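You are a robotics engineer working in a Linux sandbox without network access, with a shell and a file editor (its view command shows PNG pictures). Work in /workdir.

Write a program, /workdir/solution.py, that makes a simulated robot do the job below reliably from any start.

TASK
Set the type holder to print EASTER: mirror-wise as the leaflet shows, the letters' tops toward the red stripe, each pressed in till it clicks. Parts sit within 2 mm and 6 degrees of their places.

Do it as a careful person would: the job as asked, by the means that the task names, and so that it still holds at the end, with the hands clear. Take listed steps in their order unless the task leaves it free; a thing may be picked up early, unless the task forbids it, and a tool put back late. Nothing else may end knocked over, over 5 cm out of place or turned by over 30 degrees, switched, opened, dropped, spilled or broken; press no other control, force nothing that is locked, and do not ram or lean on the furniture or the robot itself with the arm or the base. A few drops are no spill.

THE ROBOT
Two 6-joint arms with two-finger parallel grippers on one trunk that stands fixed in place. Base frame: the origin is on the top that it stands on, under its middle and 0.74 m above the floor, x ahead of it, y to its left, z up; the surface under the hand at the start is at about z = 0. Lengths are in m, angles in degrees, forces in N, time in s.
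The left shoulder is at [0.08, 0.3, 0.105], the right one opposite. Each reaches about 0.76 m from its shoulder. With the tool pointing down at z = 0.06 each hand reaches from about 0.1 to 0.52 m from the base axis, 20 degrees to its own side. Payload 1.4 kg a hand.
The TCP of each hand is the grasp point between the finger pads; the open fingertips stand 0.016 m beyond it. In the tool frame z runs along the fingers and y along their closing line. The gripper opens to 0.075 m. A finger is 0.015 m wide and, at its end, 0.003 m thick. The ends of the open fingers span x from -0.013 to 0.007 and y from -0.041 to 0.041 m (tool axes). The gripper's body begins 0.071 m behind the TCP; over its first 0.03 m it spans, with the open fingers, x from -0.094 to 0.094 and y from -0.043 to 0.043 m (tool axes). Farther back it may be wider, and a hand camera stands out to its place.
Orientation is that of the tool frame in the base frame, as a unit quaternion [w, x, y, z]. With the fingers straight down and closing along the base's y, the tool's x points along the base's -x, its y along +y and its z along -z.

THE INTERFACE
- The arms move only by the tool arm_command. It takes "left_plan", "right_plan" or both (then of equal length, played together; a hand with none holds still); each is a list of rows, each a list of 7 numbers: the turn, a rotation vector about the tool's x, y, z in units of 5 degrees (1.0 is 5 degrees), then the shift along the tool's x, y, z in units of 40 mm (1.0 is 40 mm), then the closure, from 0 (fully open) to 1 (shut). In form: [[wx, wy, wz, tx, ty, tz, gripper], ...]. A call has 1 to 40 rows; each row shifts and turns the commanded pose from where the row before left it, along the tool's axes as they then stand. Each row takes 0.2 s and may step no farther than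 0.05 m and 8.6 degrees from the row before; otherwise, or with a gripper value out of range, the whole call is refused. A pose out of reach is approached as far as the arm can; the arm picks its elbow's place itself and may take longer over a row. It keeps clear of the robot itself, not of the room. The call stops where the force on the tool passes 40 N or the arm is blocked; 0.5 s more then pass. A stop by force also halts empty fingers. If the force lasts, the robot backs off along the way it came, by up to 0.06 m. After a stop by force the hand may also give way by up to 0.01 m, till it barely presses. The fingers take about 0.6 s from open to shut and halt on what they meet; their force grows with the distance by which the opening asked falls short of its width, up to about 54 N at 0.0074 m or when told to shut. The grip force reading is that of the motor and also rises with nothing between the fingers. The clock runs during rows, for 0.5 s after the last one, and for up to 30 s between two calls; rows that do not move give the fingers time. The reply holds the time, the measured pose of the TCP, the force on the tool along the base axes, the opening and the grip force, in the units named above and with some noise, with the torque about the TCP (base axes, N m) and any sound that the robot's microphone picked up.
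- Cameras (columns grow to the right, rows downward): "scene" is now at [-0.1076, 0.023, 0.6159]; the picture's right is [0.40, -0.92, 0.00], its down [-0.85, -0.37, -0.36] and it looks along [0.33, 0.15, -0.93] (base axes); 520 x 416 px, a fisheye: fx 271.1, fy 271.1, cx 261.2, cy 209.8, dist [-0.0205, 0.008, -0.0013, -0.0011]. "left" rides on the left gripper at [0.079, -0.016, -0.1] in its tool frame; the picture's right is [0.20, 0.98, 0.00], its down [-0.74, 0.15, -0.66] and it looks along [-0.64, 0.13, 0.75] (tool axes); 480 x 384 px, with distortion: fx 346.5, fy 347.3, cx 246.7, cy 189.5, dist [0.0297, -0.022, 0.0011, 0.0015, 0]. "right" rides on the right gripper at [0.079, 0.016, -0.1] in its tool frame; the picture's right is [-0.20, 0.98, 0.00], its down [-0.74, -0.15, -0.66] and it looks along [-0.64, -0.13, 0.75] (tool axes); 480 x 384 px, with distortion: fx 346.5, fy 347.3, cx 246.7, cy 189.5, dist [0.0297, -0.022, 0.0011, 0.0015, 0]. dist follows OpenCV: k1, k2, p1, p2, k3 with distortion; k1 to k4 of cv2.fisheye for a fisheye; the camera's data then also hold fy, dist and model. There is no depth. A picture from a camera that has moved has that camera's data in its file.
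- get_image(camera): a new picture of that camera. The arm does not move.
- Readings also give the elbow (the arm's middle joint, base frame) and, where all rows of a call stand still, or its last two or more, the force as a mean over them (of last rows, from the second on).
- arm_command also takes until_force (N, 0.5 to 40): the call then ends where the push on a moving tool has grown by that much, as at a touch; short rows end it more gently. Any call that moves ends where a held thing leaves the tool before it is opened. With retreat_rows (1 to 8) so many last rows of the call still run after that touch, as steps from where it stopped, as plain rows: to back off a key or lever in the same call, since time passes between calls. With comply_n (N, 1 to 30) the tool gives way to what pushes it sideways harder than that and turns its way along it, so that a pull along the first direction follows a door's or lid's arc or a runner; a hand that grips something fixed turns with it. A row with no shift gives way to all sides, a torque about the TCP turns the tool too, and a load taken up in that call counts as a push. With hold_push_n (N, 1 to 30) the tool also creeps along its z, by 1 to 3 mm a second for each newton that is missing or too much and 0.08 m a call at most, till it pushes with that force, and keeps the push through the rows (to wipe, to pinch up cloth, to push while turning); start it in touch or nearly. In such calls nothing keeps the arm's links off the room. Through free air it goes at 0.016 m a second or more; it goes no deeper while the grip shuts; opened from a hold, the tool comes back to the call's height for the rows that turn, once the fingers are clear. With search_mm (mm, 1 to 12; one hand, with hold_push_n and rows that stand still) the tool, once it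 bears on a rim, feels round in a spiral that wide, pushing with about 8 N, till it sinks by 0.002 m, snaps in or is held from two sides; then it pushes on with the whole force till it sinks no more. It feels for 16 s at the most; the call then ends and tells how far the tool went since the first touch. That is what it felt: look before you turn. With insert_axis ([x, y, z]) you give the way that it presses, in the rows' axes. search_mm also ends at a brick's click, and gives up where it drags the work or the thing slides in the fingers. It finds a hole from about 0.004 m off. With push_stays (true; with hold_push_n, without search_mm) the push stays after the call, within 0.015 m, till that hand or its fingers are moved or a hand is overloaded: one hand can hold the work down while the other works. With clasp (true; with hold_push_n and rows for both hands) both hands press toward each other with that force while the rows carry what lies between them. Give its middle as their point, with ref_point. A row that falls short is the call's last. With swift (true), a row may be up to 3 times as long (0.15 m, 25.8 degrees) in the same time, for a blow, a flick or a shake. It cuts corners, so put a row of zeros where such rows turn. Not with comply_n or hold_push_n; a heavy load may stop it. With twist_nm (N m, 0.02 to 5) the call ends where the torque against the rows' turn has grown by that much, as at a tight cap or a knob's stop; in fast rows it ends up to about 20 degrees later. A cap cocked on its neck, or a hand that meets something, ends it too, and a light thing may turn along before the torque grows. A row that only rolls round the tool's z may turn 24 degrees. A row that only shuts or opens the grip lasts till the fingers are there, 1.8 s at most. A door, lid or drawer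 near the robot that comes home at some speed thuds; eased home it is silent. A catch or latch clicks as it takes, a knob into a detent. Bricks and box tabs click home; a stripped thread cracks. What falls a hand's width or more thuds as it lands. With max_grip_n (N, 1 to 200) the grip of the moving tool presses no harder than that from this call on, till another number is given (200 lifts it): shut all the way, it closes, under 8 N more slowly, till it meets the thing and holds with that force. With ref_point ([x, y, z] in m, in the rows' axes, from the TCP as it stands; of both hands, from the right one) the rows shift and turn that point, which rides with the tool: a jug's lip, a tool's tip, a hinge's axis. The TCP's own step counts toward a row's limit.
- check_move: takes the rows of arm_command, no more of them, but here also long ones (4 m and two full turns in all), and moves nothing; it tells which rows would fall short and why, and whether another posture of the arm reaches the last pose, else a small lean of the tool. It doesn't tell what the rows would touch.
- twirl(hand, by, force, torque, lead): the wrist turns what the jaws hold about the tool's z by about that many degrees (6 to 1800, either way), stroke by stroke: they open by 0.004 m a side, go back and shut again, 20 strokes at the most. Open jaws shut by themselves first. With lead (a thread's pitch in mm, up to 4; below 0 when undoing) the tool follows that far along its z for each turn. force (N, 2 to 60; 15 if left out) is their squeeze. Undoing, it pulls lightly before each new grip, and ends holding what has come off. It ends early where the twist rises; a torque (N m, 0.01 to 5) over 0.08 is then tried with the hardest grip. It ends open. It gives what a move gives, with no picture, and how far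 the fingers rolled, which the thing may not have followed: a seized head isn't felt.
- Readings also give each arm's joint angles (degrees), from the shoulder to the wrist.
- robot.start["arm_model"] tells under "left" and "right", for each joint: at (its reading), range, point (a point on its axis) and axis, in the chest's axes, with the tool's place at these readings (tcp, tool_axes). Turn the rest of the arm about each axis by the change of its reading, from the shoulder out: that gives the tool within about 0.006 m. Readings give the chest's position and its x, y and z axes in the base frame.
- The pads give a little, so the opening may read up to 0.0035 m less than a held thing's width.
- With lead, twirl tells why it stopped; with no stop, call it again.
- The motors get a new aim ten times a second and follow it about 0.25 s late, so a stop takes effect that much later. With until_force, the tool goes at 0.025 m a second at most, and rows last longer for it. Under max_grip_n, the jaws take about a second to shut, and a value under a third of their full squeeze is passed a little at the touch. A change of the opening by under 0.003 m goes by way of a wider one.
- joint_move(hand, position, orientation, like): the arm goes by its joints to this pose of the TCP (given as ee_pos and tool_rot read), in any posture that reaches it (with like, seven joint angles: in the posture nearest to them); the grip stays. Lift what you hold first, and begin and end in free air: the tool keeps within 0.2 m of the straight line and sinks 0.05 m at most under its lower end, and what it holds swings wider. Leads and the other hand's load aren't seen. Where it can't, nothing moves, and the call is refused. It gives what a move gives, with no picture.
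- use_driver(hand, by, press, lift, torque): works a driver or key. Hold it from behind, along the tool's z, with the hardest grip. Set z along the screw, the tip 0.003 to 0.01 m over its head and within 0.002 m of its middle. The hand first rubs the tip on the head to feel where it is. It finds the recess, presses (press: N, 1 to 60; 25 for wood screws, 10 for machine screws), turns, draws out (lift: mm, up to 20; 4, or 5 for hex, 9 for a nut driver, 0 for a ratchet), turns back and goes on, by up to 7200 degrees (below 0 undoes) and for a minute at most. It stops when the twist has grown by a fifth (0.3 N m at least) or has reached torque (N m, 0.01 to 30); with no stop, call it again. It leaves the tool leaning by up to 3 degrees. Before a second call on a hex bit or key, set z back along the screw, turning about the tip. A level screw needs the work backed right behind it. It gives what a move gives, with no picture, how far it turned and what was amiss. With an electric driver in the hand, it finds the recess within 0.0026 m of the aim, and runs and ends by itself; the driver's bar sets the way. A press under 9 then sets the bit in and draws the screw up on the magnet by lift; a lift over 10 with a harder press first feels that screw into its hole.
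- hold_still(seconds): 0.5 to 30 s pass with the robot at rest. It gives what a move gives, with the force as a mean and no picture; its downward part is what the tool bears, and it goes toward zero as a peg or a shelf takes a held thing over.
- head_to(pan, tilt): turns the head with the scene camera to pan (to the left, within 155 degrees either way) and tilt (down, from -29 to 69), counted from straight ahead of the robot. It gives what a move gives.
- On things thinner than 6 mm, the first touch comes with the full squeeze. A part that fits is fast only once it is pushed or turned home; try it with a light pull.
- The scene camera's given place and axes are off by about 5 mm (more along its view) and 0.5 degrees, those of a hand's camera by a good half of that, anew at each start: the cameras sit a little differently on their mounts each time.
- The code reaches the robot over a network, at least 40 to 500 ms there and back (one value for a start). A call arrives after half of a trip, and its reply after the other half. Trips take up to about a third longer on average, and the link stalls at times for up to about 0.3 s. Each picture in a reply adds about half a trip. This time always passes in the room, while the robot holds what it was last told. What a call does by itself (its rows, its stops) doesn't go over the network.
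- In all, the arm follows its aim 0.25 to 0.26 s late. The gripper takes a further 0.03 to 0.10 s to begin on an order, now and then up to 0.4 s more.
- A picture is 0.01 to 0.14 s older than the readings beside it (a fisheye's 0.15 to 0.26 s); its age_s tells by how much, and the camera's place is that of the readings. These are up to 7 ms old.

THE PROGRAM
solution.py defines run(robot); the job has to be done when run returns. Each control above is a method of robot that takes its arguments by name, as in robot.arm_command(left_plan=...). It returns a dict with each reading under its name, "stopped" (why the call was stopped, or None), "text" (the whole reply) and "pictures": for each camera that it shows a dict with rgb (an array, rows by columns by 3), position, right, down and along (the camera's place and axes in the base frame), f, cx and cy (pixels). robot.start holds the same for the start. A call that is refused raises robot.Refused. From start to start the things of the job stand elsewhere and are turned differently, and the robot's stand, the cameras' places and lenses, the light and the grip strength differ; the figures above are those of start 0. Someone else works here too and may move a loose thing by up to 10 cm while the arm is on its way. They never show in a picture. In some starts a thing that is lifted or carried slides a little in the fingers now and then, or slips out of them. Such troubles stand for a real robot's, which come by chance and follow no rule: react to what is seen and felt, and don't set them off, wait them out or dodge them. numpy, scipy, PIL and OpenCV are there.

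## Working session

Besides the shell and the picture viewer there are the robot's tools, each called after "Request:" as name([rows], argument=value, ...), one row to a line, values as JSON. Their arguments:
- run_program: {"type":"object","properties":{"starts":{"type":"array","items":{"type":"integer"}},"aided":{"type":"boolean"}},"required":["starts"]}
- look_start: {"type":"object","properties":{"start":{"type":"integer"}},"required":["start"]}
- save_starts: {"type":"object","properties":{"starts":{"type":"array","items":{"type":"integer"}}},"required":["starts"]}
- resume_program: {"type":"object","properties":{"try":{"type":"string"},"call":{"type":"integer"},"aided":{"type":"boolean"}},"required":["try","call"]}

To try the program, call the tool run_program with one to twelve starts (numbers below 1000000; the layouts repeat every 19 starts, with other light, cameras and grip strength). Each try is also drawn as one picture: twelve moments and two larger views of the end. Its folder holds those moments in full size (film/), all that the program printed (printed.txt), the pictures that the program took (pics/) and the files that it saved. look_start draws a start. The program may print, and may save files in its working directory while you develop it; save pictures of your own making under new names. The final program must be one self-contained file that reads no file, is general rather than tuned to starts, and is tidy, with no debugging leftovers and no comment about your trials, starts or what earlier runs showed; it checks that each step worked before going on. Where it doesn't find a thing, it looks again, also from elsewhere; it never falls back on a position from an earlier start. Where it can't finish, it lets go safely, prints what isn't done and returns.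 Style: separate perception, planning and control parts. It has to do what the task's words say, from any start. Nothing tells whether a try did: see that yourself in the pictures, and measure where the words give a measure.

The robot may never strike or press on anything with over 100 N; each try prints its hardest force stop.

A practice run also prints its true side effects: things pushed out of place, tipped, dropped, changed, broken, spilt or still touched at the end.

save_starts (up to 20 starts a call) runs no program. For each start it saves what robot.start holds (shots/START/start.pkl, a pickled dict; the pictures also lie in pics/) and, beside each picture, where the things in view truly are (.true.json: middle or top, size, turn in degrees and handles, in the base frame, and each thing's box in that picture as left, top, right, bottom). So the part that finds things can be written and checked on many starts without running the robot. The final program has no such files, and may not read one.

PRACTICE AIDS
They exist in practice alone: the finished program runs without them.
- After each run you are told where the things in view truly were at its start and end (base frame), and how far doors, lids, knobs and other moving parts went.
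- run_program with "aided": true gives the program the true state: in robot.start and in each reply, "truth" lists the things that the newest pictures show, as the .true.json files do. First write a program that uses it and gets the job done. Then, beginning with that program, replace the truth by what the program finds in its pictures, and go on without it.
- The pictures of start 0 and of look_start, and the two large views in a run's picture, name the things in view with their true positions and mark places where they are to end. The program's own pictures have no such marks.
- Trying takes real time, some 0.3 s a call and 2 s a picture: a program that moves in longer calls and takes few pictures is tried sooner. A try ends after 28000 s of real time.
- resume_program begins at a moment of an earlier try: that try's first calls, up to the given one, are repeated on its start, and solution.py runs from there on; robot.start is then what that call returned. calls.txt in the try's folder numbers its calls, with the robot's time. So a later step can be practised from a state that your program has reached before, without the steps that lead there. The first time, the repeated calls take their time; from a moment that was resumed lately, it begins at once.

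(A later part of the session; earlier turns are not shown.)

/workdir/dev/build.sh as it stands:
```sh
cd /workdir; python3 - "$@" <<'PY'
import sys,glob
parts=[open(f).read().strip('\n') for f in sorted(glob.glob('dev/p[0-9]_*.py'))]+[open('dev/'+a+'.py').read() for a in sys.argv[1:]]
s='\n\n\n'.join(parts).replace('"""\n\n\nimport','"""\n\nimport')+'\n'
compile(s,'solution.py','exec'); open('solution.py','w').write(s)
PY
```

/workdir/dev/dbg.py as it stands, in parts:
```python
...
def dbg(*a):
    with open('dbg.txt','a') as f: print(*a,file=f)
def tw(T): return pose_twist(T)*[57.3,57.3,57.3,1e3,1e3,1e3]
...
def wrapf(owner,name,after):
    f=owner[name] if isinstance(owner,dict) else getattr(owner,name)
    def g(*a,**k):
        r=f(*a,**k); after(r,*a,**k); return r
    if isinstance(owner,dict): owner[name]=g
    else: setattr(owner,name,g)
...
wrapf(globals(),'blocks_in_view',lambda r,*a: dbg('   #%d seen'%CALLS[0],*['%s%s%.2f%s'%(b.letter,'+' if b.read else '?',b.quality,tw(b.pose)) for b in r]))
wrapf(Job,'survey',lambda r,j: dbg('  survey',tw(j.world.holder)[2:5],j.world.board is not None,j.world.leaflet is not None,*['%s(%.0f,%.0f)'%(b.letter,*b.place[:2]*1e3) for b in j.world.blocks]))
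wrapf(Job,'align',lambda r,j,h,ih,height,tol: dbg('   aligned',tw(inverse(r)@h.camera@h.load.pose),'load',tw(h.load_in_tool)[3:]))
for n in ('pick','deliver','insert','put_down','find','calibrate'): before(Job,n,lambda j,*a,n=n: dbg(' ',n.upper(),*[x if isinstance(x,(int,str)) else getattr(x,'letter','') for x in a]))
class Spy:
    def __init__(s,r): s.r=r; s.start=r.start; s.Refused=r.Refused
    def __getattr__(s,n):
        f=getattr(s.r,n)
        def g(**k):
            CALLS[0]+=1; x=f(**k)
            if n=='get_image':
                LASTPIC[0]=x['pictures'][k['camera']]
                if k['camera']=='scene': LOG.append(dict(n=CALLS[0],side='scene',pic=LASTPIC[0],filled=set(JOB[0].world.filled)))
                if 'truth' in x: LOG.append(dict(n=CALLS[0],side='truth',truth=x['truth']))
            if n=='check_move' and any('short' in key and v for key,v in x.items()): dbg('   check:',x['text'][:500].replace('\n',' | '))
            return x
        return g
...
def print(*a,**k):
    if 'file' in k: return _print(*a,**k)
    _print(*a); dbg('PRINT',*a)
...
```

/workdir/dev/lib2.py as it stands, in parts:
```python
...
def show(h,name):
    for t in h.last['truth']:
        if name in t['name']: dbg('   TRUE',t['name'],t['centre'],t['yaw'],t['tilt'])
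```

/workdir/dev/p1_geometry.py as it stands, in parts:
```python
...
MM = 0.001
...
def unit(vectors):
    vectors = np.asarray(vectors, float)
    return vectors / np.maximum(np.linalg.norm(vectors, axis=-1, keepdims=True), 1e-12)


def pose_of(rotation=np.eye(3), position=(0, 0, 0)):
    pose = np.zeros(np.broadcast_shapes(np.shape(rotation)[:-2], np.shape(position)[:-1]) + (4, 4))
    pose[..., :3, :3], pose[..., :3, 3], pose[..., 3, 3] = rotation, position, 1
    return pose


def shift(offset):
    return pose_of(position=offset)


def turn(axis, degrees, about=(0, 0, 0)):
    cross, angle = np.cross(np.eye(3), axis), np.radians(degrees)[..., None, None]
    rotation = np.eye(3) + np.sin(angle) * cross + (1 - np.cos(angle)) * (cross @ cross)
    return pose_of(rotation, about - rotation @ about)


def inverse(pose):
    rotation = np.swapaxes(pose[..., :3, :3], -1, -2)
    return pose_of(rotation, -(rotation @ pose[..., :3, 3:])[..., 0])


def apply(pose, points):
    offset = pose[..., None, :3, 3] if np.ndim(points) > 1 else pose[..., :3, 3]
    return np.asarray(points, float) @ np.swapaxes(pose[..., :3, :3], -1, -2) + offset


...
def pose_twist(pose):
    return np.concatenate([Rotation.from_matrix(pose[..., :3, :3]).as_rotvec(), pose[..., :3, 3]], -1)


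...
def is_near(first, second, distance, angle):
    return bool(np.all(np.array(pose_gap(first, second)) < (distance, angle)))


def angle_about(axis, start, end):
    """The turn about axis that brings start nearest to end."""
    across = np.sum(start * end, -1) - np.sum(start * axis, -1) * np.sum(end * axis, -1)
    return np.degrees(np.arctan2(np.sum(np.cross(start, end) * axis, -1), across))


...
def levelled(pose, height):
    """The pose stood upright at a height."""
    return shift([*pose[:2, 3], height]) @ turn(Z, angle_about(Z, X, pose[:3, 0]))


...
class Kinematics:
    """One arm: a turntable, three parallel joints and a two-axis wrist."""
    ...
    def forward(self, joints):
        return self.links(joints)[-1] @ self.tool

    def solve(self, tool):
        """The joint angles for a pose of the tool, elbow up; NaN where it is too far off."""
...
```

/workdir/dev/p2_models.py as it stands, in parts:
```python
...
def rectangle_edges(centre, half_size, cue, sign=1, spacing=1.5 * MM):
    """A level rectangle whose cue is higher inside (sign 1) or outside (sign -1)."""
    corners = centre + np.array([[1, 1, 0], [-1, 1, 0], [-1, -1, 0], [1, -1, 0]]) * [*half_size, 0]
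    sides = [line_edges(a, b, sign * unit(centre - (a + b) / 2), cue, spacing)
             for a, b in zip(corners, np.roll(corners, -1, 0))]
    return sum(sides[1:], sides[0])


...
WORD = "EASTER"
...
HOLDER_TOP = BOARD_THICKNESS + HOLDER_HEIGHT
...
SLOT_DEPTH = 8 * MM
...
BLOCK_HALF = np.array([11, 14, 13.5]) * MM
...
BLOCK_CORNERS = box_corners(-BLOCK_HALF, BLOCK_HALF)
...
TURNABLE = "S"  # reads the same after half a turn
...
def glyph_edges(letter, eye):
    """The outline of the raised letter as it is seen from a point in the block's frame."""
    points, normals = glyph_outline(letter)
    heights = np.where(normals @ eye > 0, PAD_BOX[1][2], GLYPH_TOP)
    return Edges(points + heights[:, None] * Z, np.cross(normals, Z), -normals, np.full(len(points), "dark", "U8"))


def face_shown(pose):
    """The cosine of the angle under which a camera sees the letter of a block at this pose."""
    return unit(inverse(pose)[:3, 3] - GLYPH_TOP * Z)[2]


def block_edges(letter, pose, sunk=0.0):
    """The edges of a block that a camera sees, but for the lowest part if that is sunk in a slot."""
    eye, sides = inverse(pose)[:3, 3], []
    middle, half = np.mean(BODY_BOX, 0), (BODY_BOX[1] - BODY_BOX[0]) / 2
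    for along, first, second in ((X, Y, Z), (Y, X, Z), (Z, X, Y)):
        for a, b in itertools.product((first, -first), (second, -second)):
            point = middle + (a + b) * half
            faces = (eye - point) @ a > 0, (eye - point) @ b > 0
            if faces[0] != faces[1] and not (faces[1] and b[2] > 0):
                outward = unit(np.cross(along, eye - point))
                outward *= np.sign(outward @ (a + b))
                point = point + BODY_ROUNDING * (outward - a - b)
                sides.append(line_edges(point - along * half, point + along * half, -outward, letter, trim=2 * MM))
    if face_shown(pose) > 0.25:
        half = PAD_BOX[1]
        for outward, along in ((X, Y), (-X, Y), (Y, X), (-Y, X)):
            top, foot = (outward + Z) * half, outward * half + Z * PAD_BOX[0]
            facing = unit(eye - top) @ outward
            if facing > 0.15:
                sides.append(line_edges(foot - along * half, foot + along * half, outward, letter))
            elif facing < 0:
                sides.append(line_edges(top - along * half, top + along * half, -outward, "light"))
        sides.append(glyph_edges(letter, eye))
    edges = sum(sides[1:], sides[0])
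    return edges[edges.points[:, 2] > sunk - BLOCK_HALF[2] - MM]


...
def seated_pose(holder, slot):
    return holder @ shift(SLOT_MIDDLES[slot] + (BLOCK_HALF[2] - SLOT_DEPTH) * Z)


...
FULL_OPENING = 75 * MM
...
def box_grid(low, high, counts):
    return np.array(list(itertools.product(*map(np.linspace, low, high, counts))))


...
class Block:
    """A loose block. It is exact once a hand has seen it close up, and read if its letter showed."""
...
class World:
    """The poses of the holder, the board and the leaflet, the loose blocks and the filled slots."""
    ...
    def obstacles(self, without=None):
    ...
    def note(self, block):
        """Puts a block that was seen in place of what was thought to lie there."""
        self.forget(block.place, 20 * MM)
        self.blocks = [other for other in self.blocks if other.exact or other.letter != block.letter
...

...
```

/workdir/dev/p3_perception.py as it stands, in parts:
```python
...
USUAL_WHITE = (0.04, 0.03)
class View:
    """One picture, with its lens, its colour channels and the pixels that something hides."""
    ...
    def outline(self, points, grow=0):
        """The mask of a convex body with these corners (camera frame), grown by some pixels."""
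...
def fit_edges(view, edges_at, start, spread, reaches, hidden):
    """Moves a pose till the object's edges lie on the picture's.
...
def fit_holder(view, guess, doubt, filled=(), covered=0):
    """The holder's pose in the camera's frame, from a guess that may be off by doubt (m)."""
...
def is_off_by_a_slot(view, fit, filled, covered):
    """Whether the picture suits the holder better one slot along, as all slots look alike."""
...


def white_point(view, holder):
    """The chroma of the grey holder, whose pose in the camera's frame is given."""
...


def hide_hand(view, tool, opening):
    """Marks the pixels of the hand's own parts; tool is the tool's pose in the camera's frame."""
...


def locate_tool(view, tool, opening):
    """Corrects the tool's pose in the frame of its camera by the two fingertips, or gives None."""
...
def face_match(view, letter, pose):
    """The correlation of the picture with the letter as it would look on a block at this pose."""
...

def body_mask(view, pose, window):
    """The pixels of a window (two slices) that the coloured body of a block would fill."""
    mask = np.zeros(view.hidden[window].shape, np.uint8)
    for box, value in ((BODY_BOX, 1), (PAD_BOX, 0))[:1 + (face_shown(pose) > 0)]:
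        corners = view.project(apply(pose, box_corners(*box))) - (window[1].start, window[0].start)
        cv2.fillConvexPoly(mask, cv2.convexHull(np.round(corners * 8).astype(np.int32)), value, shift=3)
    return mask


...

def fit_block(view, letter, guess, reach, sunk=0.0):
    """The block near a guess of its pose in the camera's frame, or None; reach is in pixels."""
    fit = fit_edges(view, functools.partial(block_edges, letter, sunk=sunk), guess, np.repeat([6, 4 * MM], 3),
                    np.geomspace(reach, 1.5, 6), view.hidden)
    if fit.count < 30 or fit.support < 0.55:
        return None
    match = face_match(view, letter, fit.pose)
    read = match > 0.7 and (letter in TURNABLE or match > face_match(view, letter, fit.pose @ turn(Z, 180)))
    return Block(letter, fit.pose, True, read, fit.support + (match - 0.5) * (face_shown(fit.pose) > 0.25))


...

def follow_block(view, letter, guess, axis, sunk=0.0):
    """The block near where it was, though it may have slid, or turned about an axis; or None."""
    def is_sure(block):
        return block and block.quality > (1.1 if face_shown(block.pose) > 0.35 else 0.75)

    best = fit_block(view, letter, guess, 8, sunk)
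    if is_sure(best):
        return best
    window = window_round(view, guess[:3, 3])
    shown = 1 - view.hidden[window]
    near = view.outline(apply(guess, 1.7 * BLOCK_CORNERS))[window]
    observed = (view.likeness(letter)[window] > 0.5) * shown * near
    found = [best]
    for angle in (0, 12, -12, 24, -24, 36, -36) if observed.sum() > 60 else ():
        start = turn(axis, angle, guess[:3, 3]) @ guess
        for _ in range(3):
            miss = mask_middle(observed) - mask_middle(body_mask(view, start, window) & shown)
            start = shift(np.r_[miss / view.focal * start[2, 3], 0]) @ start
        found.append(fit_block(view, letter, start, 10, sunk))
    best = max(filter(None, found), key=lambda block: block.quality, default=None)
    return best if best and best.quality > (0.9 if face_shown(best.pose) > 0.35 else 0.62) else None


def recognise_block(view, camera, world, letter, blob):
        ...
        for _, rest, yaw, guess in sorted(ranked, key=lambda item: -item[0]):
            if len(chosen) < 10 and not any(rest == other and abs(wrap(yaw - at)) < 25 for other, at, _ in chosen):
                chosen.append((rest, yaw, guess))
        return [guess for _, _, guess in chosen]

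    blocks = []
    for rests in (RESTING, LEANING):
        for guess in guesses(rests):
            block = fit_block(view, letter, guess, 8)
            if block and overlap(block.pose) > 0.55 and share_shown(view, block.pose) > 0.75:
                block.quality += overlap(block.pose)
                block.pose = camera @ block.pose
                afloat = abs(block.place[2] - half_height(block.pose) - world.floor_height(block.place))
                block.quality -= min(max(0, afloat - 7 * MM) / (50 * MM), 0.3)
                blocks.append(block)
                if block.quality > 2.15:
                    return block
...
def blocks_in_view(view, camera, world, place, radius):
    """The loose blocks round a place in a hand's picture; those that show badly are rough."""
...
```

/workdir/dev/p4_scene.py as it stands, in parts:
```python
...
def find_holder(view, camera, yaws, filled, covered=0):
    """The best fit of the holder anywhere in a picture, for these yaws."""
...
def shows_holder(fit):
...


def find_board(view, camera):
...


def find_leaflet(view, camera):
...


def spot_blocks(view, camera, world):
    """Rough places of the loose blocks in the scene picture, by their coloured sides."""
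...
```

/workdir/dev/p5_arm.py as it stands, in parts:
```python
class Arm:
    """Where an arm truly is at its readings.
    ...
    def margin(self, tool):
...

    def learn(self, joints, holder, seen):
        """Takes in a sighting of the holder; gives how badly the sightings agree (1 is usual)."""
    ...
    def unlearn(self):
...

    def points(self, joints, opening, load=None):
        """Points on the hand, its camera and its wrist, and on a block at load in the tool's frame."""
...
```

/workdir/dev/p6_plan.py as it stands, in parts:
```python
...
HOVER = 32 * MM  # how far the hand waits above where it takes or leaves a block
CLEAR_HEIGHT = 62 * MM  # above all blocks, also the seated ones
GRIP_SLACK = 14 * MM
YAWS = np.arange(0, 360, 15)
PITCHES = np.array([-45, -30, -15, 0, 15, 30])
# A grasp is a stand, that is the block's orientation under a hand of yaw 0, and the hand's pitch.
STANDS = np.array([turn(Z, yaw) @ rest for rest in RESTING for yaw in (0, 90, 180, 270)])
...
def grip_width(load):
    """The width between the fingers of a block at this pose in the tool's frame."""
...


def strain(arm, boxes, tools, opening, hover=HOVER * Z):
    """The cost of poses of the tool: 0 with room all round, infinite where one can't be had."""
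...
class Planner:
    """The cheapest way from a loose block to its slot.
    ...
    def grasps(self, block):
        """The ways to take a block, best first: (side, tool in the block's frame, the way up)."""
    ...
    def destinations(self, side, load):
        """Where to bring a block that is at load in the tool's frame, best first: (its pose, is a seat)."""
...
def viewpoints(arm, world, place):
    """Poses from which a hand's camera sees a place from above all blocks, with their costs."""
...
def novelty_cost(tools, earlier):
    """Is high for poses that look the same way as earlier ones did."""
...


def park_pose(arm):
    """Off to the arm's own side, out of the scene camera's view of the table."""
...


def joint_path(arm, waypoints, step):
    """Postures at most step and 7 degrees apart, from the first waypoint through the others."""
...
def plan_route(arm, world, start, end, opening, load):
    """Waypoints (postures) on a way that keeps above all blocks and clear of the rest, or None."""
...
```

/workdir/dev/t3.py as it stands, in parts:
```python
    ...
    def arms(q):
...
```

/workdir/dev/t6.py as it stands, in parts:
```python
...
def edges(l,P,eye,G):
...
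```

```bash
cd /workdir; cp dev/p7_control.py dev/old_p7.txt
cat > dev/p0_doc.py <<'E'
"""Sets a word in a type holder with two arms.

The scene camera finds the holder and the letter blocks roughly. Each hand learns its own errors
from a few looks at the holder, and measures a block by fitting its shape to the hand's picture.
A block that can't be seated as it lies is put down and taken anew. It goes into its slot corner
first, slides along the rim till the walls guide it, and is pressed till it clicks.

The parts, in this order: geometry, shapes, the state of the table, perception, planning, control.
"""
E
cat >> dev/p6_plan.py <<'E'


def leaning(corner, offset, share=1.0):
    """A block's pose in the frame of its seat, with one lower corner (two signs) leading.

    offset is where that corner is from its seated place, counted toward the corner and up.
    """
    about, lean = BLOCK_HALF * [*corner, -1], share * ENTRY_LEAN
    return shift(np.multiply(offset, [*corner, 1])) @ turn(Y, lean * corner[0], about) @ turn(X, -lean * corner[1], about)


def corner_offset(corner, pose):
    """The offset, as in leaning, of a block at this pose in the frame of its seat."""
    point = BLOCK_HALF * [*corner, -1]
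    return (apply(pose, point) - point) * [*corner, 1]


def entry_corners(arm, world, seat, load):
    """The corners by which a held block can enter its slot, best first; away from seated ones it lands more freely."""
    corners = box_grid([-1, -1], [1, 1], (2, 2))
    poses = seat @ np.array([leaning(corner, LANDING) for corner in corners])
    costs = strain(arm, world.obstacles(), poses @ inverse(load), grip_width(load), 10 * MM * Z)
    costs += 2 * ((corners[:, 0] * (seat[:3, 0] @ world.holder[:3, 0])) < 0)
    return [corners[index] for index in np.argsort(costs) if costs[index] < np.inf]
E
python3 - <<'E'
p='/workdir/dev/p6_plan.py'; s=open(p).read()
s=s.replace('''GRIP_SLACK = 14 * MM
''','''GRIP_SLACK = 14 * MM
ENTRY_LEAN = 7  # about each of its level axes, as a block enters its slot
LANDING = np.array([-2.5 * MM, -2.5 * MM, SLOT_DEPTH + 4 * MM])  # its leading corner, from its seated place
''')
open(p,'w').write(s)
E
cat > dev/p7_control.py <<'E'
# ======================================================================================
# Control.
# ======================================================================================

ROW_UNITS = np.r_[np.radians([5] * 3), [40 * MM] * 3]
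MOST_ROWS = 40
BUMP_FORCE = 12  # N; ends a move near things
LIGHT_FORCE = 1.5  # N; keeps a block in touch and lets it slide


class Setback(Exception):
    """A step did not work out. The job goes on from a fresh look at the table."""


class Hand:
    """Moves one arm by true poses and looks through its camera."""

    def __init__(self, robot, side):
        self.robot, self.side, self.reply = robot, side, robot.start
        chest = pose_of(np.array(robot.start["chest axes"]).T, robot.start["chest position"])
        self.arm = Arm(Kinematics(robot.start["arm_model"][side], chest),
                       inverse(self.reading) @ View(robot.start["pictures"][side]).read_pose)
        self.closure = 0.0
        self.white = USUAL_WHITE
        self.tool_sightings = []
        self.calibrated = False
        self.clicked = False
        self.load = None  # the block that it holds, with its pose in the camera's frame
        self.view_of(robot.start["pictures"][side])

    @property
    def reading(self):
        w, x, y, z = self.reply[self.side + "_tool_rot"]
        return pose_of(Rotation.from_quat([x, y, z, w]).as_matrix(), self.reply[self.side + "_ee_pos"])

    @property
    def opening(self):
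        return self.reply[self.side + "_finger_gap"]

    @property
    def joints(self):
        return self.arm.kinematics.solve(self.reading)

    @property
    def camera(self):
        return self.arm.camera(self.joints)

    @property
    def tool(self):
        return self.arm.tool(self.joints)

    @property
    def load_in_tool(self):
        return self.load and inverse(self.arm.tool_in_camera) @ self.load.pose

    def view_of(self, picture):
        """The first pictures with open fingers also tell where the tool is from the camera."""
        view = View(picture, self.white)
        if len(self.tool_sightings) < 5 and self.opening > FULL_OPENING - 3 * MM:
            tool = locate_tool(view, inverse(self.arm.mount), self.opening)
            if tool is not None:
                self.tool_sightings.append(tool[:3, 3])
                self.arm.tool_in_camera = pose_of(tool[:3, :3], np.median(self.tool_sightings, 0))
        hide_hand(view, self.arm.tool_in_camera, self.opening + 2 * MM)
        return view

    def look(self):
        return self.view_of(self.robot.get_image(camera=self.side)["pictures"][self.side])

    def measure_load(self, view):
        """Measures how the block sits in the fingers; tells whether it could."""
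        seen = follow_block(view, self.load.letter, self.load.pose, self.arm.tool_in_camera[:3, 1])
        if seen:
            self.load.pose = seen.pose
            self.load.read |= seen.read
        return bool(seen)

    def command(self, rows, **options):
        """Plays rows and tells why they were stopped, if they were."""
        self.reply = self.robot.arm_command(**{self.side + "_plan": rows}, **options)
        self.clicked |= any(sound in str(self.reply.get("heard")) for sound in ("snap", "click"))
        if self.load and self.opening < 1.5 * BLOCK_HALF.min():
            letter, self.load = self.load.letter, None
            raise Setback(f"the {letter} slipped out of the fingers")
        return self.reply["stopped"]

    def rows(self, postures):
        tools = self.arm.kinematics.forward(postures)
        twists = pose_twist(inverse(tools[:-1]) @ tools[1:]) / ROW_UNITS
        return [[*map(float, twist), self.closure] for twist in twists]

    def still(self, count):
        return [[0.0] * 6 + [self.closure]] * count

    def postures(self, *tools):
        postures = self.arm.joints(np.array(tools))
        if self.arm.kinematics.margin(postures).min() < -4:
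            raise Setback(f"a place is out of the {self.side} arm's reach")
        return postures

    def move(self, tool, step=10 * MM, **options):
        """A short straight move. Tells why it was stopped, if it was."""
        rows = self.rows(joint_path(self.arm, [self.joints, *self.postures(tool)], step))
        return self.command(rows[:MOST_ROWS - 1] + self.still(1), **options)

    def lift(self, up=Z):
        """Straight up to where the hand waits, or as far toward that as the arm reaches."""
        tools = shift(np.linspace(HOVER, 0, 5)[:, None] * up) @ self.tool
        self.move(tools[np.argmax(self.arm.margin(tools) > -2)])

    def press(self, force, *tools):
        """Presses down, while the arm's aim takes the steps from one of these poses to the next."""
        down = unit(self.rows(self.postures(self.tool, shift(-3 * MM * Z) @ self.tool))[0][3:6])
        rows = self.rows(joint_path(self.arm, self.postures(*tools), 1.5 * MM)) if tools else self.still(7)
        self.command(rows[:MOST_ROWS - 3] + self.still(3), hold_push_n=force, insert_axis=down.tolist())

    def travel(self, world, tool, opening=None, onward=None):
        """Goes round all obstacles to a pose, if there is a way there and on to the pose onward."""
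        goals = self.arm.joints(np.array([tool, tool if onward is None else onward]))
        if self.arm.kinematics.margin(goals).min() < 0:
            return False
        route = plan_route(self.arm, world, self.joints, goals[0], max(self.opening, opening or 0), self.load_in_tool)
        if route is None:
            return False
        start, out, into, end = route
        away, across = (joint_path(self.arm, leg, 32 * MM) for leg in ([start, out], [out, out, into, into, end]))
        path = np.r_[away, across]
        samples = path[np.linspace(0, len(path) - 1, min(len(path), MOST_ROWS)).astype(int)]
        verdict = self.robot.check_move(**{self.side + "_plan": self.rows(np.r_[samples, goals[1:]])})
        if verdict.get(self.side + " hand would fall short"):
            return False
        rows = self.rows(away)
        if opening is not None:
            self.closure = float(1 - opening / FULL_OPENING)
        rows += self.rows(across) + self.still(2)
        for first in range(0, len(rows), MOST_ROWS):
            stopped = self.command(rows[first:first + MOST_ROWS])
            if stopped:
                raise Setback(stopped)
        if not is_near(self.tool, tool, 5 * MM, 3):
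            self.move(tool)
        return True

    def grip(self, opening):
        self.closure = float(1 - opening / FULL_OPENING)
        self.command(self.still(2))

    def let_go(self):
        self.load = None
        self.grip(min(self.opening + GRIP_SLACK, FULL_OPENING))
        self.lift()


class Lookout:
    """Keeps what is known of the table up to date, with the head and with one hand at a time."""

    SEARCH_PLACES = box_grid([0.13, -0.45, 0.015], [0.43, 0.45, 0.015], (3, 7, 1))

    def __init__(self, robot):
        self.robot = robot
        self.hands = {side: Hand(robot, side) for side in ("right", "left")}
        self.arms = {side: hand.arm for side, hand in self.hands.items()}
        self.hand = self.hands["right"]  # the one at work; the other is parked
        self.world = World()
        self.white = USUAL_WHITE
        self.pan = None

    def park(self, hand):
        pose, opening = park_pose(hand.arm), None if hand.load else FULL_OPENING
        if not is_near(hand.tool, pose, 25 * MM, 15) and not hand.travel(self.world, pose, opening):
            hand.lift()
            raise Setback(f"the {hand.side} arm finds no way aside")

    def use(self, side):
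        """Sets a hand to work, with the other one out of its way."""
        if side != self.hand.side:
            self.park(self.hand)
            self.hand = self.hands[side]
        if not self.hand.calibrated:
            self.calibrate(self.hand)
        return self.hand

    def scene_view(self, pan):
        if pan != self.pan:
            self.robot.head_to(pan=pan, tilt=60)
            self.robot.hold_still(seconds=0.5)
            self.pan = pan
        return View(self.robot.get_image(camera="scene")["pictures"]["scene"], self.white)

    def survey(self):
        """Parks the arms and finds all things anew in the scene picture."""
        world = self.world
        for hand in (self.hand, *self.hands.values()):
            self.park(hand)
        yaw = 0 if world.holder is None else angle_about(Z, X, world.holder[:3, 0])
        for pan, spread in ((0, 10), (0, 180), (-25, 180), (25, 180))[world.holder is None:]:
            view = self.scene_view(pan)
            fit = find_holder(view, view.read_pose, yaw + np.arange(-spread, spread + 1, 5), world.filled)
            if shows_holder(fit):
                break
        else:
            raise Setback("the type holder is not to be seen")
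        world.holder = levelled(view.read_pose @ fit.pose, HOLDER_TOP)
        self.white = white_point(view, fit.pose)
        view = self.scene_view(pan)
        world.board, world.leaflet = find_board(view, view.read_pose), find_leaflet(view, view.read_pose)
        world.blocks = spot_blocks(view, view.read_pose, world)

    def go_to_see(self, place, sides, earlier=()):
        """Brings one of these hands to where it sees a place, and from elsewhere than earlier."""
        options = []
        for side in sides:
            tools, costs = viewpoints(self.arms[side], self.world, place)
            costs = costs + novelty_cost(tools, earlier) + 0.4 * (side != self.hand.side) + 0.3 * (side == "left")
            costs += np.abs(self.arms[side].joints(tools) - self.hands[side].joints).max(-1, initial=0) / 500
            options += [(cost, side, tool) for cost, tool in zip(costs, tools)]
        for _, side, tool in sorted(options, key=lambda option: option[0])[:40:3]:
            hand = self.use(side) if len(sides) > 1 else self.hands[side]
            if hand.travel(self.world, tool, FULL_OPENING):
                return hand
        return None

    def calibrate(self, hand):
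        """Shows a hand the holder from several sides, so that it learns where it truly is."""
        arm, holder, earlier = hand.arm, self.world.holder, []
        arm.unlearn()
        for along in (0, 30, -30, 0, 50, -50, 0):
            if not self.go_to_see(apply(holder, along * MM * X), [hand.side], earlier):
                continue
            earlier.append(hand.tool)
            view = hand.look()
            fit = fit_holder(view, inverse(hand.camera) @ holder, (9 if arm.sightings else 18) * MM, self.world.filled)
            if shows_holder(fit):
                if arm.learn(hand.joints, holder, fit.pose) > 2.5:
                    break
                hand.white = white_point(view, fit.pose)
                if len(arm.sightings) == 4:
                    hand.calibrated = True
                    return
            elif len(earlier) > len(arm.sightings) + 1:
                break
        arm.unlearn()
        raise Setback(f"the {hand.side} hand does not see the holder where it was")

    def inspect(self, place, letter, patience):
        """The block of this letter near a place, seen from so many sides that its letter shows."""
        earlier, best = [], None
        while len(earlier) < (3 if best else patience):
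            hand = self.go_to_see(place, list(self.hands), earlier)
            if not hand:
                break
            earlier.append(hand.tool)
            seen = blocks_in_view(hand.look(), hand.camera, self.world, place, 0.12)
            seen = [block for block in seen if block.quality > 1.5]
            for block in seen:
                self.world.note(block)
            mine = [block for block in seen if block.letter == letter]
            if mine:
                block = min(mine, key=lambda block: np.linalg.norm(block.place - place))
                if not best or block.quality > best.quality or np.linalg.norm(block.place - best.place) > 15 * MM:
                    best, place = block, block.place
                if best.read and best.quality > 1.95:
                    break
        if best:
            self.world.note(best)
        return best

    def find(self, letter, near):
        """A loose block of this letter: where the scene picture has one, else anywhere on the table."""
        def by_nearness(places):
            return sorted(places, key=lambda place: np.linalg.norm(place - near))

        for again in (False, True):
            if again:
                self.survey()
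            for place in by_nearness(block.place for block in self.world.blocks if block.letter == letter):
                block = (again or np.linalg.norm(place - near) < 0.45) and self.inspect(place, letter, 1 + again)
                if block:
                    return block
        for place in by_nearness(self.SEARCH_PLACES):
            block = self.inspect(place, letter, 1)
            if block:
                return block
        raise Setback(f"no {letter} is to be seen")

    def track_block(self, block):
        """Measures anew the block that the hand is about to take."""
        camera = self.hand.camera
        seen = follow_block(self.hand.look(), block.letter, inverse(camera) @ block.pose, Z @ camera[:3, :3])
        if not seen or not is_near(camera @ seen.pose, block.pose, 14 * MM, 10):
            raise Setback(f"the {block.letter} is not where it was")
        block.pose = camera @ seen.pose

    def sight_holder(self, view):
        """The holder's pose as the hand sees it now."""
        hand, world = self.hand, self.world
        covered = view.outline(apply(hand.load.pose, BLOCK_CORNERS), 4) if hand.load else 0
        fit = fit_holder(view, inverse(hand.camera) @ world.holder, 6 * MM, world.filled, covered)
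        if not shows_holder(fit) or is_off_by_a_slot(view, fit, world.filled, covered):
            raise Setback("the holder is not where it was")
        world.holder = levelled(hand.camera @ fit.pose, HOLDER_TOP)
        return hand.camera @ fit.pose

    def unseen_slots(self):
        """Reads the holder with a hand's camera. Gives the slots in which the right letter does not show."""
        unseen, earlier = set(range(len(WORD))), []
        for _ in range(4):
            place = np.mean([seated_pose(self.world.holder, slot)[:3, 3] for slot in unseen], 0)
            hand = self.go_to_see(place, list(self.hands), earlier)
            if not hand:
                break
            earlier.append(hand.tool)
            view = hand.look()
            holder = inverse(hand.camera) @ self.sight_holder(view)
            unseen = {slot for slot in unseen if not shows_letter(view, WORD[slot], seated_pose(holder, slot))}
            if not unseen & self.world.filled:
                break
        return unseen


class Insertion:
    """Sets the block in the hand, which waits over its slot, into that slot.

    The arm is too soft to meet the slot's play. So the block leans, lands with one corner well
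    inside the slot, and slides till that corner lies against both walls; then it stands up.
    """

    AT_WALL = -0.6 * MM
    LONGEST_STROKE = 18 * MM

    def __init__(self, lookout, seat):
        self.lookout, self.hand, self.letter = lookout, lookout.hand, lookout.hand.load.letter
        self.seat, self.seat_in_holder = seat, inverse(lookout.world.holder) @ seat

    def tool_for(self, pose):
        """The tool's pose for a pose of the block in the frame of its seat."""
        return self.seat @ pose @ inverse(self.hand.load_in_tool)

    def measure(self, view):
        """The block's pose in the frame of its seat."""
        self.seat = self.lookout.sight_holder(view) @ self.seat_in_holder
        return inverse(self.seat) @ self.hand.camera @ self.hand.load.pose

    def steer(self, pose, tolerance):
        """Brings the block to a pose in the air; tells whether it came near without a touch."""
        for _ in range(4):
            if self.hand.move(self.tool_for(pose), until_force=BUMP_FORCE):
                return False
            view = self.hand.look()
            if pose[2, 3] > HOVER - 2 * MM and not self.hand.measure_load(view):
                raise Setback(f"the {self.letter} does not show well in the fingers")
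            reached = self.measure(view)
            if is_near(reached, pose, tolerance, 2):
                break
        return face_match(view, self.letter, self.hand.load.pose) > 0.55 and is_near(reached, pose, 2.5 * tolerance, 4)

    def slide_in(self, corner):
        """From the landing pose on till the block stands upright, with a light push all the way."""
        hand, aim = self.hand, LANDING
        hand.press(LIGHT_FORCE)
        for _ in range(6):
            offset = corner_offset(corner, self.measure(hand.look()))
            short = offset[:2] < self.AT_WALL
            if hand.clicked or offset[2] < SLOT_DEPTH / 2 or not short.any():
                break
            stroke = np.r_[np.where(short, 3 * MM - offset[:2], -0.15 * aim[:2]), 0]
            before, aim = aim, np.minimum(aim + stroke, self.LONGEST_STROKE)
            hand.press(LIGHT_FORCE, *(self.tool_for(leaning(corner, at)) for at in (before, aim)))
        stages = ((aim, 1), (aim * [0.4, 0.4, 1], 0), (aim * Z, 0))
        hand.press(LIGHT_FORCE, *(self.tool_for(leaning(corner, *stage)) for stage in stages))

    def press_home(self):
        """Tells whether the block is down in its slot; it is pressed there till it clicks."""
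        hand = self.hand
        hand.press(10)
        is_down = hand.clicked or self.measure(hand.look())[2, 3] < SLOT_DEPTH / 2
        if is_down and not hand.clicked:
            hand.press(20)
        hand.press(LIGHT_FORCE)
        if is_down and not hand.clicked:
            # The fingertips may stand on the holder, so they take the block higher up.
            hand.grip(hand.opening + GRIP_SLACK / 2)
            hand.move(shift(6 * MM * Z) @ hand.tool)
            hand.grip(0)
            hand.press(25)
            hand.press(LIGHT_FORCE)
        return is_down

    def run(self):
        hand = self.hand
        corners = entry_corners(hand.arm, self.lookout.world, self.seat, hand.load_in_tool)[:2]
        hand.clicked = False
        for corner in 2 * corners:
            if (self.steer(leaning(corner, LANDING * [1, 1, 0] + HOVER * Z), 3 * MM)
                    and self.steer(leaning(corner, LANDING), 1.6 * MM)):
                self.slide_in(corner)
                if self.press_home():
                    return
            hand.move(shift(self.seat[2, 3] * Z + HOVER * Z - (hand.camera @ hand.load.pose)[2, 3] * Z) @ hand.tool)
        raise Setback(f"the {self.letter} does not find its slot")


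class Job:
    """Sets the word, letter by letter."""

    STEPS_PER_LETTER = 12

    def __init__(self, robot):
        self.troubles = (Setback, robot.Refused)
        self.lookout = Lookout(robot)
        self.world = self.lookout.world
        self.unclicked = set()

    def planner(self, slot, place, block=None):
        return Planner(self.world, self.lookout.arms, WORD[slot], slot, place, block)

    def pick(self, block, slot):
        for side, grasp, up in self.planner(slot, block.place, block).grasps(block)[:8]:
            hand, width = self.lookout.use(side), grip_width(inverse(grasp))
            if hand.travel(self.world, shift(HOVER * up) @ block.pose @ grasp, width + GRIP_SLACK, block.pose @ grasp):
                break
        else:
            raise Setback(f"no hand can take the {block.letter}")
        height, tolerance = HOVER, 5 * MM
        for _ in range(6):
            self.lookout.track_block(block)
            if is_near(hand.tool, shift(height * up) @ block.pose @ grasp, tolerance, 3):
                if not height:
                    break
                height, tolerance = 0, 2.5 * MM
            if hand.move(shift(height * up) @ block.pose @ grasp, until_force=BUMP_FORCE):
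                raise Setback(f"the fingers met something on their way to the {block.letter}")
        hand.grip(0)
        if not -4.5 * MM < hand.opening - width < 2.5 * MM:
            hand.grip(width + GRIP_SLACK)
            raise Setback(f"the fingers did not close on the {block.letter}")
        self.world.blocks.remove(block)
        hand.load = Block(block.letter, inverse(hand.camera) @ block.pose, True, block.read)
        hand.lift(up)

    def deliver(self, slot, may_seat):
        """Takes the block in the hand to its slot, or to where it is best taken anew."""
        hand = self.lookout.hand
        may_seat = hand.measure_load(hand.look()) and hand.load.read and may_seat
        load = hand.load_in_tool
        options = self.planner(slot, hand.tool[:3, 3]).destinations(hand.side, load)
        for pose, is_seat in [option for option in options if may_seat or not option[1]][:10]:
            if hand.travel(self.world, shift(HOVER * Z) @ pose @ inverse(load), onward=pose @ inverse(load)):
                return self.seat(hand, slot, pose) if is_seat else self.put_down(hand, pose)
        raise Setback(f"the {hand.load.letter} can't be brought anywhere")

    def put_down(self, hand, pose):
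        view, letter = hand.look(), hand.load.letter
        hand.measure_load(view)
        view.hidden |= view.outline(apply(hand.load.pose, BLOCK_CORNERS), 6)
        if blocks_in_view(view, hand.camera, self.world, pose[:3, 3], 35 * MM):
            raise Setback(f"a block lies where the {letter} was to be put")
        tool = pose @ inverse(hand.load_in_tool)
        if not hand.move(shift(7 * MM * Z) @ tool, until_force=BUMP_FORCE):
            hand.move(shift(-5 * MM * Z) @ tool, 1.5 * MM, until_force=4)
        elif (hand.tool - tool)[2, 3] > 9 * MM:
            raise Setback(f"something is in the way of the {letter}")
        self.world.note(Block(letter, levelled(pose, pose[2, 3])))
        hand.let_go()

    def seat(self, hand, slot, pose):
        Insertion(self.lookout, pose).run()
        self.world.filled.add(slot)
        if not hand.clicked:
            self.unclicked.add(slot)
        hand.let_go()

    def set_letter(self, slot):
        """Works at one slot till it is filled or the steps are used up."""
        lookout, letter = self.lookout, WORD[slot]
        near, stale, failures = None, True, 0
        for _ in range(self.STEPS_PER_LETTER):
            try:
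                if stale:
                    lookout.survey()
                    lookout.use(lookout.hand.side)
                    stale = False
                if not lookout.hand.load:
                    self.pick(lookout.find(letter, self.world.holder[:3, 3] if near is None else near), slot)
                    failures = 0
                self.deliver(slot, may_seat=failures < 2)
                near = lookout.hand.tool[:3, 3]
            except self.troubles as trouble:
                print(f"Setback with the {letter}: {trouble}")
                stale, failures = True, failures + 1
            if slot in self.world.filled:
                return
        self.attempt(self.give_up, slot)

    def give_up(self, slot):
        """Leaves the hand empty: the block goes to a free spot, or else straight down till it touches."""
        hand = self.lookout.hand
        if hand.load:
            self.attempt(self.deliver, slot, False)
        if hand.load:
            hand.move(shift(-hand.tool[2, 3] * Z) @ hand.tool, 4 * MM, until_force=6)
            hand.let_go()

    def attempt(self, step, *arguments):
        """The result of a step, or None after a setback."""
        try:
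            return step(*arguments)
        except self.troubles as trouble:
            print(f"Setback: {trouble}")
            return None

    def proofread(self):
        self.lookout.survey()
        return self.lookout.unseen_slots()

    def run(self):
        slots = range(len(WORD))
        for slot in [*slots, *slots]:
            if slot not in self.world.filled:
                self.set_letter(slot)
        unseen = self.attempt(self.proofread)
        if unseen is None:
            unseen = self.attempt(self.proofread)
        self.attempt(self.lookout.park, self.lookout.hand)
        faults = {"not set": set(slots) - self.world.filled, "no click was heard": self.unclicked,
                  "not seen in its slot": self.world.filled & set(slots if unseen is None else unseen)}
        for fault, faulty in faults.items():
            for slot in sorted(faulty):
                print(f"Not done: letter {slot + 1} ({WORD[slot]}), {fault}.")
        if not any(faults.values()):
            print(f"{WORD} is set: each letter clicked in and was seen in its slot.")


def run(robot):
    Job(robot).run()
E
python3 - <<'E'
p='/workdir/dev/p3_perception.py'; s=open(p).read()
s=s.replace('''def body_mask(''','''def reads_as(view, letter, pose):
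    """Whether the letter shows at this pose, and better so than upside down."""
    match = face_match(view, letter, pose)
    return match > 0.65 and (letter in TURNABLE or match > face_match(view, letter, pose @ turn(Z, 180)) + 0.08)


def shows_letter(view, letter, seat):
    """Whether this letter sits at a seat, which is given in the camera's frame."""
    fit = fit_edges(view, lambda pose: glyph_edges(letter, inverse(pose)[:3, 3]), seat, np.repeat([1.0, 0.5 * MM], 3),
                    (3, 2, 1.5), view.hidden)
    return is_near(fit.pose, seat, 2 * MM, 6) and reads_as(view, letter, fit.pose)


def body_mask(''')
s=s.replace('''def fit_block(view, letter, guess, reach, sunk=0.0):''','''def fit_block(view, letter, guess, reach):''')
s=s.replace("functools.partial(block_edges, letter, sunk=sunk)","functools.partial(block_edges, letter)")
s=s.replace('''    match = face_match(view, letter, fit.pose)
    read = match > 0.7 and (letter in TURNABLE or match > face_match(view, letter, fit.pose @ turn(Z, 180)))
    return Block(letter, fit.pose, True, read, fit.support + (match - 0.5) * (face_shown(fit.pose) > 0.25))''','''    quality = fit.support + (face_match(view, letter, fit.pose) - 0.5) * (face_shown(fit.pose) > 0.25)
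    return Block(letter, fit.pose, True, reads_as(view, letter, fit.pose), quality)''')
s=s.replace("def follow_block(view, letter, guess, axis, sunk=0.0):","def follow_block(view, letter, guess, axis):").replace("guess, 8, sunk)","guess, 8)").replace("start, 10, sunk)","start, 10)")
open(p,'w').write(s)
p='/workdir/dev/p2_models.py'; s=open(p).read()
s=s.replace('''def block_edges(letter, pose, sunk=0.0):
    """The edges of a block that a camera sees, but for the lowest part if that is sunk in a slot."""''','''def block_edges(letter, pose):
    """The edges that a camera sees of a block at this pose in its frame."""''')
s=s.replace('''    edges = sum(sides[1:], sides[0])
    return edges[edges.points[:, 2] > sunk - BLOCK_HALF[2] - MM]''','''    return sum(sides[1:], sides[0])''')
open(p,'w').write(s)
p='/workdir/dev/dbg.py'; s=open(p).read()
s=s.replace("wrapf(Job,'survey',","wrapf(Lookout,'survey',")
a=s.index("wrapf(Job,'align'"); b=s.index("class Spy")
s=s[:a]+'''wrapf(Insertion,'measure',lambda r,j,v: dbg('   block',tw(r),'load',tw(j.hand.load_in_tool)[3:],'face %.2f'%face_match(v,j.letter,j.hand.load.pose)))
wrapf(globals(),'corner_offset',lambda r,*a: dbg('   corner',r*1e3))
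wrapf(globals(),'shows_letter',lambda r,v,l,s: dbg('   shows',l,r,'%.2f'%face_match(v,l,s)))
wrapf(Insertion,'steer',lambda r,*a: dbg('   steer',r))
for c,ns in ((Job,('pick','deliver','seat','put_down','give_up','proofread')),(Lookout,('find','calibrate')),(Insertion,('slide_in','press_home'))):
    for n in ns: before(c,n,lambda j,*a,n=n,**k: dbg(' ',n.upper(),*[x if isinstance(x,(int,str,np.ndarray)) and np.size(x)<3 else getattr(x,'letter','') for x in a]))
'''+s[b:]
open(p,'w').write(s)
E
cat > dev/sum.py <<'E'
import sys,glob,re
for d in sorted(sum([glob.glob(f'/workdir/runs/{int(r):03d}_*') for r in sys.argv[1:]],[])):
    t=open(d+'/dbg.txt').read()
    seats=[]
    for part in t.split('  SEAT')[1:]:
        part=re.split(r'  (?:survey|PROOFREAD)',part)[0]
        side=re.search(r'#\d+ \d+s (\w)',part)
        seats.append('%s%d/%d%s'%(side and side[1],part.count('SLIDE_IN'),part.count('corner'),'' if 'snap' in part else '!')+('x%d'%part.count('steer False') if 'steer False' in part else ''))
    print(d.split('/')[-1],'picks',t.count('  PICK'),'seats',*seats,'learn',*[x for x in re.findall(r'learn (\S+)',t)][3::4],re.findall(r'cpu (\d+)',t))
    for i,l in enumerate(t.split('\n')):
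        if l.startswith(('PRINT','Traceback','   check:')) and 'is set' not in l: print('    ',i+1,l[:170])
E
sh dev/build.sh dbg
```

```text
(no output)
```

Request:
run_program(starts=[0,1,2])

```text
start 0: the program ran to its end; ended at 600 s after 345 calls; force stops 0; side effects: none; picture: runs/012_start0/film.png
truly, at the start (base frame, m): letter e block middle [0.199, 0.233, 0.02], turned -18.0 degrees; letter a block middle [0.19, 0.088, 0.02], turned -138.0 degrees; letter s block middle [0.185, -0.109, 0.02], turned -142.0 degrees; letter t block middle [0.376, -0.135, 0.02], turned 75.0 degrees; letter e block middle [0.084, 0.041, 0.014], turned -96.0 degrees; letter r block middle [0.29, 0.152, 0.02], turned -53.0 degrees; letter y block middle [0.34, -0.235, 0.02], turned -90.0 degrees; letter p block middle [0.245, -0.17, 0.02], turned -90.0 degrees; letter stamp leaflet middle [0.557, 0.078, 0.133], turned -93.0 degrees; glue bottle middle [0.63, -0.5, 0.088], turned -110.0 degrees; project board middle [0.29, -0.02, 0.003], turned -90.0 degrees; type holder middle [0.265, -0.02, 0.017], turned -90.0 degrees; masking tape middle [0.52, -0.58, 0.013], turned 110.0 degrees; egg-shaped soap middle [0.22, 0.64, 0.009], turned -170.0 degrees
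truly, at the end (base frame, m): letter e block middle [0.265, 0.02, 0.034], turned -90.0 degrees; letter a block middle [0.265, -0.061, 0.034], turned -89.0 degrees; letter s block middle [0.265, -0.034, 0.034], turned -90.0 degrees; letter t block middle [0.265, -0.007, 0.034], turned -89.0 degrees; letter e block middle [0.265, -0.088, 0.034], turned -90.0 degrees; letter r block middle [0.265, 0.047, 0.034], turned -89.0 degrees; letter y block middle [0.34, -0.235, 0.02], turned -90.0 degrees; letter p block middle [0.245, -0.17, 0.02], turned -90.0 degrees; masking tape middle [0.52, -0.58, 0.013], turned 110.0 degrees; glue bottle middle [0.63, -0.5, 0.088], turned -110.0 degrees
Setback with the E: the E is not where it was
EASTER is set: each letter clicked in and was seen in its slot.

start 1: the program ran to its end; ended at 868 s after 428 calls; force stops 0; side effects: none; picture: runs/012_start1/film.png
truly, at the start (base frame, m): letter e block middle [0.342, 0.241, 0.014], turned -134.0 degrees; letter a block middle [0.383, -0.062, 0.02], turned 34.0 degrees; letter s block middle [0.374, -0.014, 0.02], turned -17.0 degrees; letter t block middle [0.262, -0.063, 0.02], turned 179.0 degrees; letter e block middle [0.189, 0.051, 0.011], turned -163.0 degrees; letter r block middle [0.421, -0.109, 0.02], turned -88.0 degrees; letter y block middle [0.39, -0.285, 0.02], turned -90.0 degrees; letter p block middle [0.295, -0.22, 0.02], turned -90.0 degrees; project board middle [0.34, -0.07, 0.003], turned -90.0 degrees; type holder middle [0.315, -0.07, 0.017], turned -90.0 degrees; letter stamp leaflet middle [0.603, -0.114, 0.133], turned -87.0 degrees; egg-shaped soap middle [0.27, 0.59, 0.009], turned -170.0 degrees; glue bottle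 middle [0.68, -0.55, 0.088], turned -110.0 degrees; masking tape middle [0.57, -0.63, 0.013], turned 110.0 degrees
truly, at the end (base frame, m): letter e block middle [0.315, -0.029, 0.034], turned -89.0 degrees; letter a block middle [0.316, -0.11, 0.034], turned -90.0 degrees; letter s block middle [0.316, -0.083, 0.034], turned 90.0 degrees; letter t block middle [0.315, -0.056, 0.034], turned -90.0 degrees; letter e block middle [0.316, -0.137, 0.034], turned -90.0 degrees; letter r block middle [0.315, -0.002, 0.034], turned -89.0 degrees; letter y block middle [0.39, -0.285, 0.02], turned -90.0 degrees; letter p block middle [0.295, -0.22, 0.02], turned -90.0 degrees; masking tape middle [0.57, -0.63, 0.013], turned 110.0 degrees; type holder middle [0.316, -0.069, 0.017], turned -90.0 degrees; project board middle [0.34, -0.07, 0.003], turned -90.0 degrees
Setback with the E: the E is not where it was
Setback with the E: the E is not where it was
Setback with the E: the E is not where it was
Setback with the E: the E slipped out of the fingers
EASTER is set: each letter clicked in and was seen in its slot.

start 2: the program ran to its end; ended at 530 s after 294 calls; force stops 0; side effects: none; picture: runs/012_start2/film.png
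truly, at the start (base frame, m): letter e block middle [0.257, -0.169, 0.02], turned -151.0 degrees; letter a block middle [0.403, -0.083, 0.02], turned 67.0 degrees; letter s block middle [0.481, 0.171, 0.011], turned -142.0 degrees; letter t block middle [0.244, -0.036, 0.02], turned -79.0 degrees; letter e block middle [0.446, -0.273, 0.02], turned 108.0 degrees; letter r block middle [0.272, 0.02, 0.02], turned 175.0 degrees; letter y block middle [0.39, -0.335, 0.02], turned -90.0 degrees; letter p block middle [0.295, -0.27, 0.02], turned -90.0 degrees; project board middle [0.34, -0.12, 0.003], turned -90.0 degrees; type holder middle [0.315, -0.12, 0.017], turned -90.0 degrees; letter stamp leaflet middle [0.593, -0.176, 0.133], turned -93.0 degrees; egg-shaped soap middle [0.27, 0.54, 0.009], turned -170.0 degrees; masking tape middle [0.57, -0.68, 0.013], turned 110.0 degrees
truly, at the end (base frame, m): letter e block middle [0.315, -0.187, 0.034], turned -90.0 degrees; letter a block middle [0.315, -0.16, 0.034], turned -90.0 degrees; letter s block middle [0.315, -0.133, 0.034], turned 90.0 degrees; letter t block middle [0.315, -0.106, 0.034], turned -90.0 degrees; letter e block middle [0.315, -0.079, 0.034], turned -90.0 degrees; letter r block middle [0.315, -0.052, 0.034], turned -89.0 degrees; egg-shaped soap middle [0.27, 0.54, 0.009], turned -170.0 degrees; letter p block middle [0.295, -0.27, 0.02], turned -90.0 degrees; letter y block middle [0.39, -0.335, 0.02], turned -90.0 degrees; type holder middle [0.315, -0.12, 0.017], turned -90.0 degrees; project board middle [0.34, -0.12, 0.003], turned -90.0 degrees; masking tape middle [0.57, -0.68, 0.013], turned 110.0 degrees
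EASTER is set: each letter clicked in and was seen in its slot.
```

```bash
cd /workdir; python3 dev/sum.py 12; for s in 0 1; do grep -n -B7 "^PRINT Setback" runs/012_start$s/dbg.txt | cut -c1-190; done
```

```text
012_start0 picks 10 seats r1/2 r1/3 r1/2 r1/3 r1/3 r1/3 learn 0.63 1.11 ['54']
     32 PRINT Setback with the E: the E is not where it was
012_start1 picks 13 seats r1/3 r1/3 r1/3 r1/3 r1/2 r1/3 learn 0.79 0.53 ['83']
     67 PRINT Setback with the E: the E is not where it was
     88 PRINT Setback with the E: the E is not where it was
     109 PRINT Setback with the E: the E is not where it was
     145 PRINT Setback with the E: the E slipped out of the fingers
012_start2 picks 8 seats r1/2 r1/2 r1/3 r1/2 r1/3 r1/3 learn 0.57 0.84 ['57']
25-    #22 42s r 15  (82,60,89 y89 p0) F [-0.6, -1.3, 0.4] gap 75.1 
26-   travel right (80,60,85 y90 p0) True [ 0.4 -0.5  0.5  0.4 -2.1 -3.6]
27-   #23 seen E+2.16[  1.6   0.2 -95.9  83.8  45.1  14.1] A+2.16[  -1.4   -0.8 -138.4  189.2   90.9   22.5]
28-  PICK E 0
29-    #25 51s r 29  (80,43,63 y-6 p0) F [0.7, -0.1, 0.8] gap 36.1 
30-   travel right (83,44,62 y-6 p-1) True [ 0.   0.4 -0.1  3.1 -1.5 -0.8]
31-   #26 follow E None
32:PRINT Setback with the E: the E is not where it was
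60-   #50 follow E ('0.62', False) [-2.7 -0.5 -8.7 -0.5  4.3 -1.1]
61-    #51 117s l 3 {'until_force': 12} (198,66,61 y-85 p-35) F [-0.1, 0.5, -0.5] gap 35.8 
62-   #52 follow E ('0.66', False) [-1.5 -3.  -1.8  2.1 -0.  -0.9]
63-    #53 119s l 2 {'until_force': 12} (195,67,60 y-84 p-33) F [0.5, -0.1, 0.1] gap 35.8 
64-   #54 follow E ('0.67', False) [-0.8 -1.7 -1.4  0.3 -0.2 -0.5]
65-    #55 121s l 5 {'until_force': 12} (193,66,29 y-83 p-33) F [-0.8, 1.7, -0.1] gap 35.8 
66-   #56 follow E ('0.69', False) [ -0.6   5.4 -15.3  -3.1   0.9   0.7]
67:PRINT Setback with the E: the E is not where it was
--
81-   #69 seen E?1.94[ -2.1 177.    3.5 199.4  52.3  13.9]
82-  PICK E 0
83-    #71 159s l 23  (196,62,59 y-89 p-43) F [0.2, -0.2, 0.6] gap 36.3 
84-   travel left (197,62,58 y-89 p-43) True [ 0.1  0.1  0.6 -1.4 -1.  -1. ]
85-   #72 follow E ('0.67', False) [-3.   3.9  4.9  0.4 -1.3  2.6]
86-    #73 160s l 2 {'until_force': 12} (198,61,55 y-93 p-40) F [-1.0, 1.3, -1.0] gap 36.3 
87-   #74 follow E None
88:PRINT Setback with the E: the E is not where it was
--
102-    #88 199s r 33  (189,68,88 y135 p0) F [0.0, -0.9, -0.5] gap 75.2 
103-   travel right (192,68,85 y135 p0) True [ 0.2  0.1 -0.1 -1.6  2.3 -3.4]
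104-   #89 seen E?1.88[-126.4   -4.5 -127.3  200.6   55.8   13.9]
105-  PICK E 0
106-    #91 205s r 13  (199,56,63 y-178 p0) F [0.0, 0.5, -0.4] gap 42.2 
107-   travel right (199,54,62 y-178 p0) True [ 0.  -0.1  0.1  0.6 -1.7 -1. ]
108-   #92 follow E None
109:PRINT Setback with the E: the E is not where it was
--
138-  DELIVER 0
139-   #119 follow E ('0.87', False) [ -0.9 -35.6   1.7  -0.6   0.8  -3. ]
140-    #121 271s l 15  (252,1,71 y-1 p-38) F [0.3, 0.9, 0.4] gap 27.1 
141-   travel left (253,-0,67 y-1 p-38) True [ 0.3 -0.4 -0.4 -2.4  1.  -3.4]
142-  PUT_DOWN  
143-   #122 follow E ('0.93', False) [-0.  -0.6  0.9  0.7 -0.   0. ]
144-   #122 seen
145:PRINT Setback with the E: the E slipped out of the fingers
```

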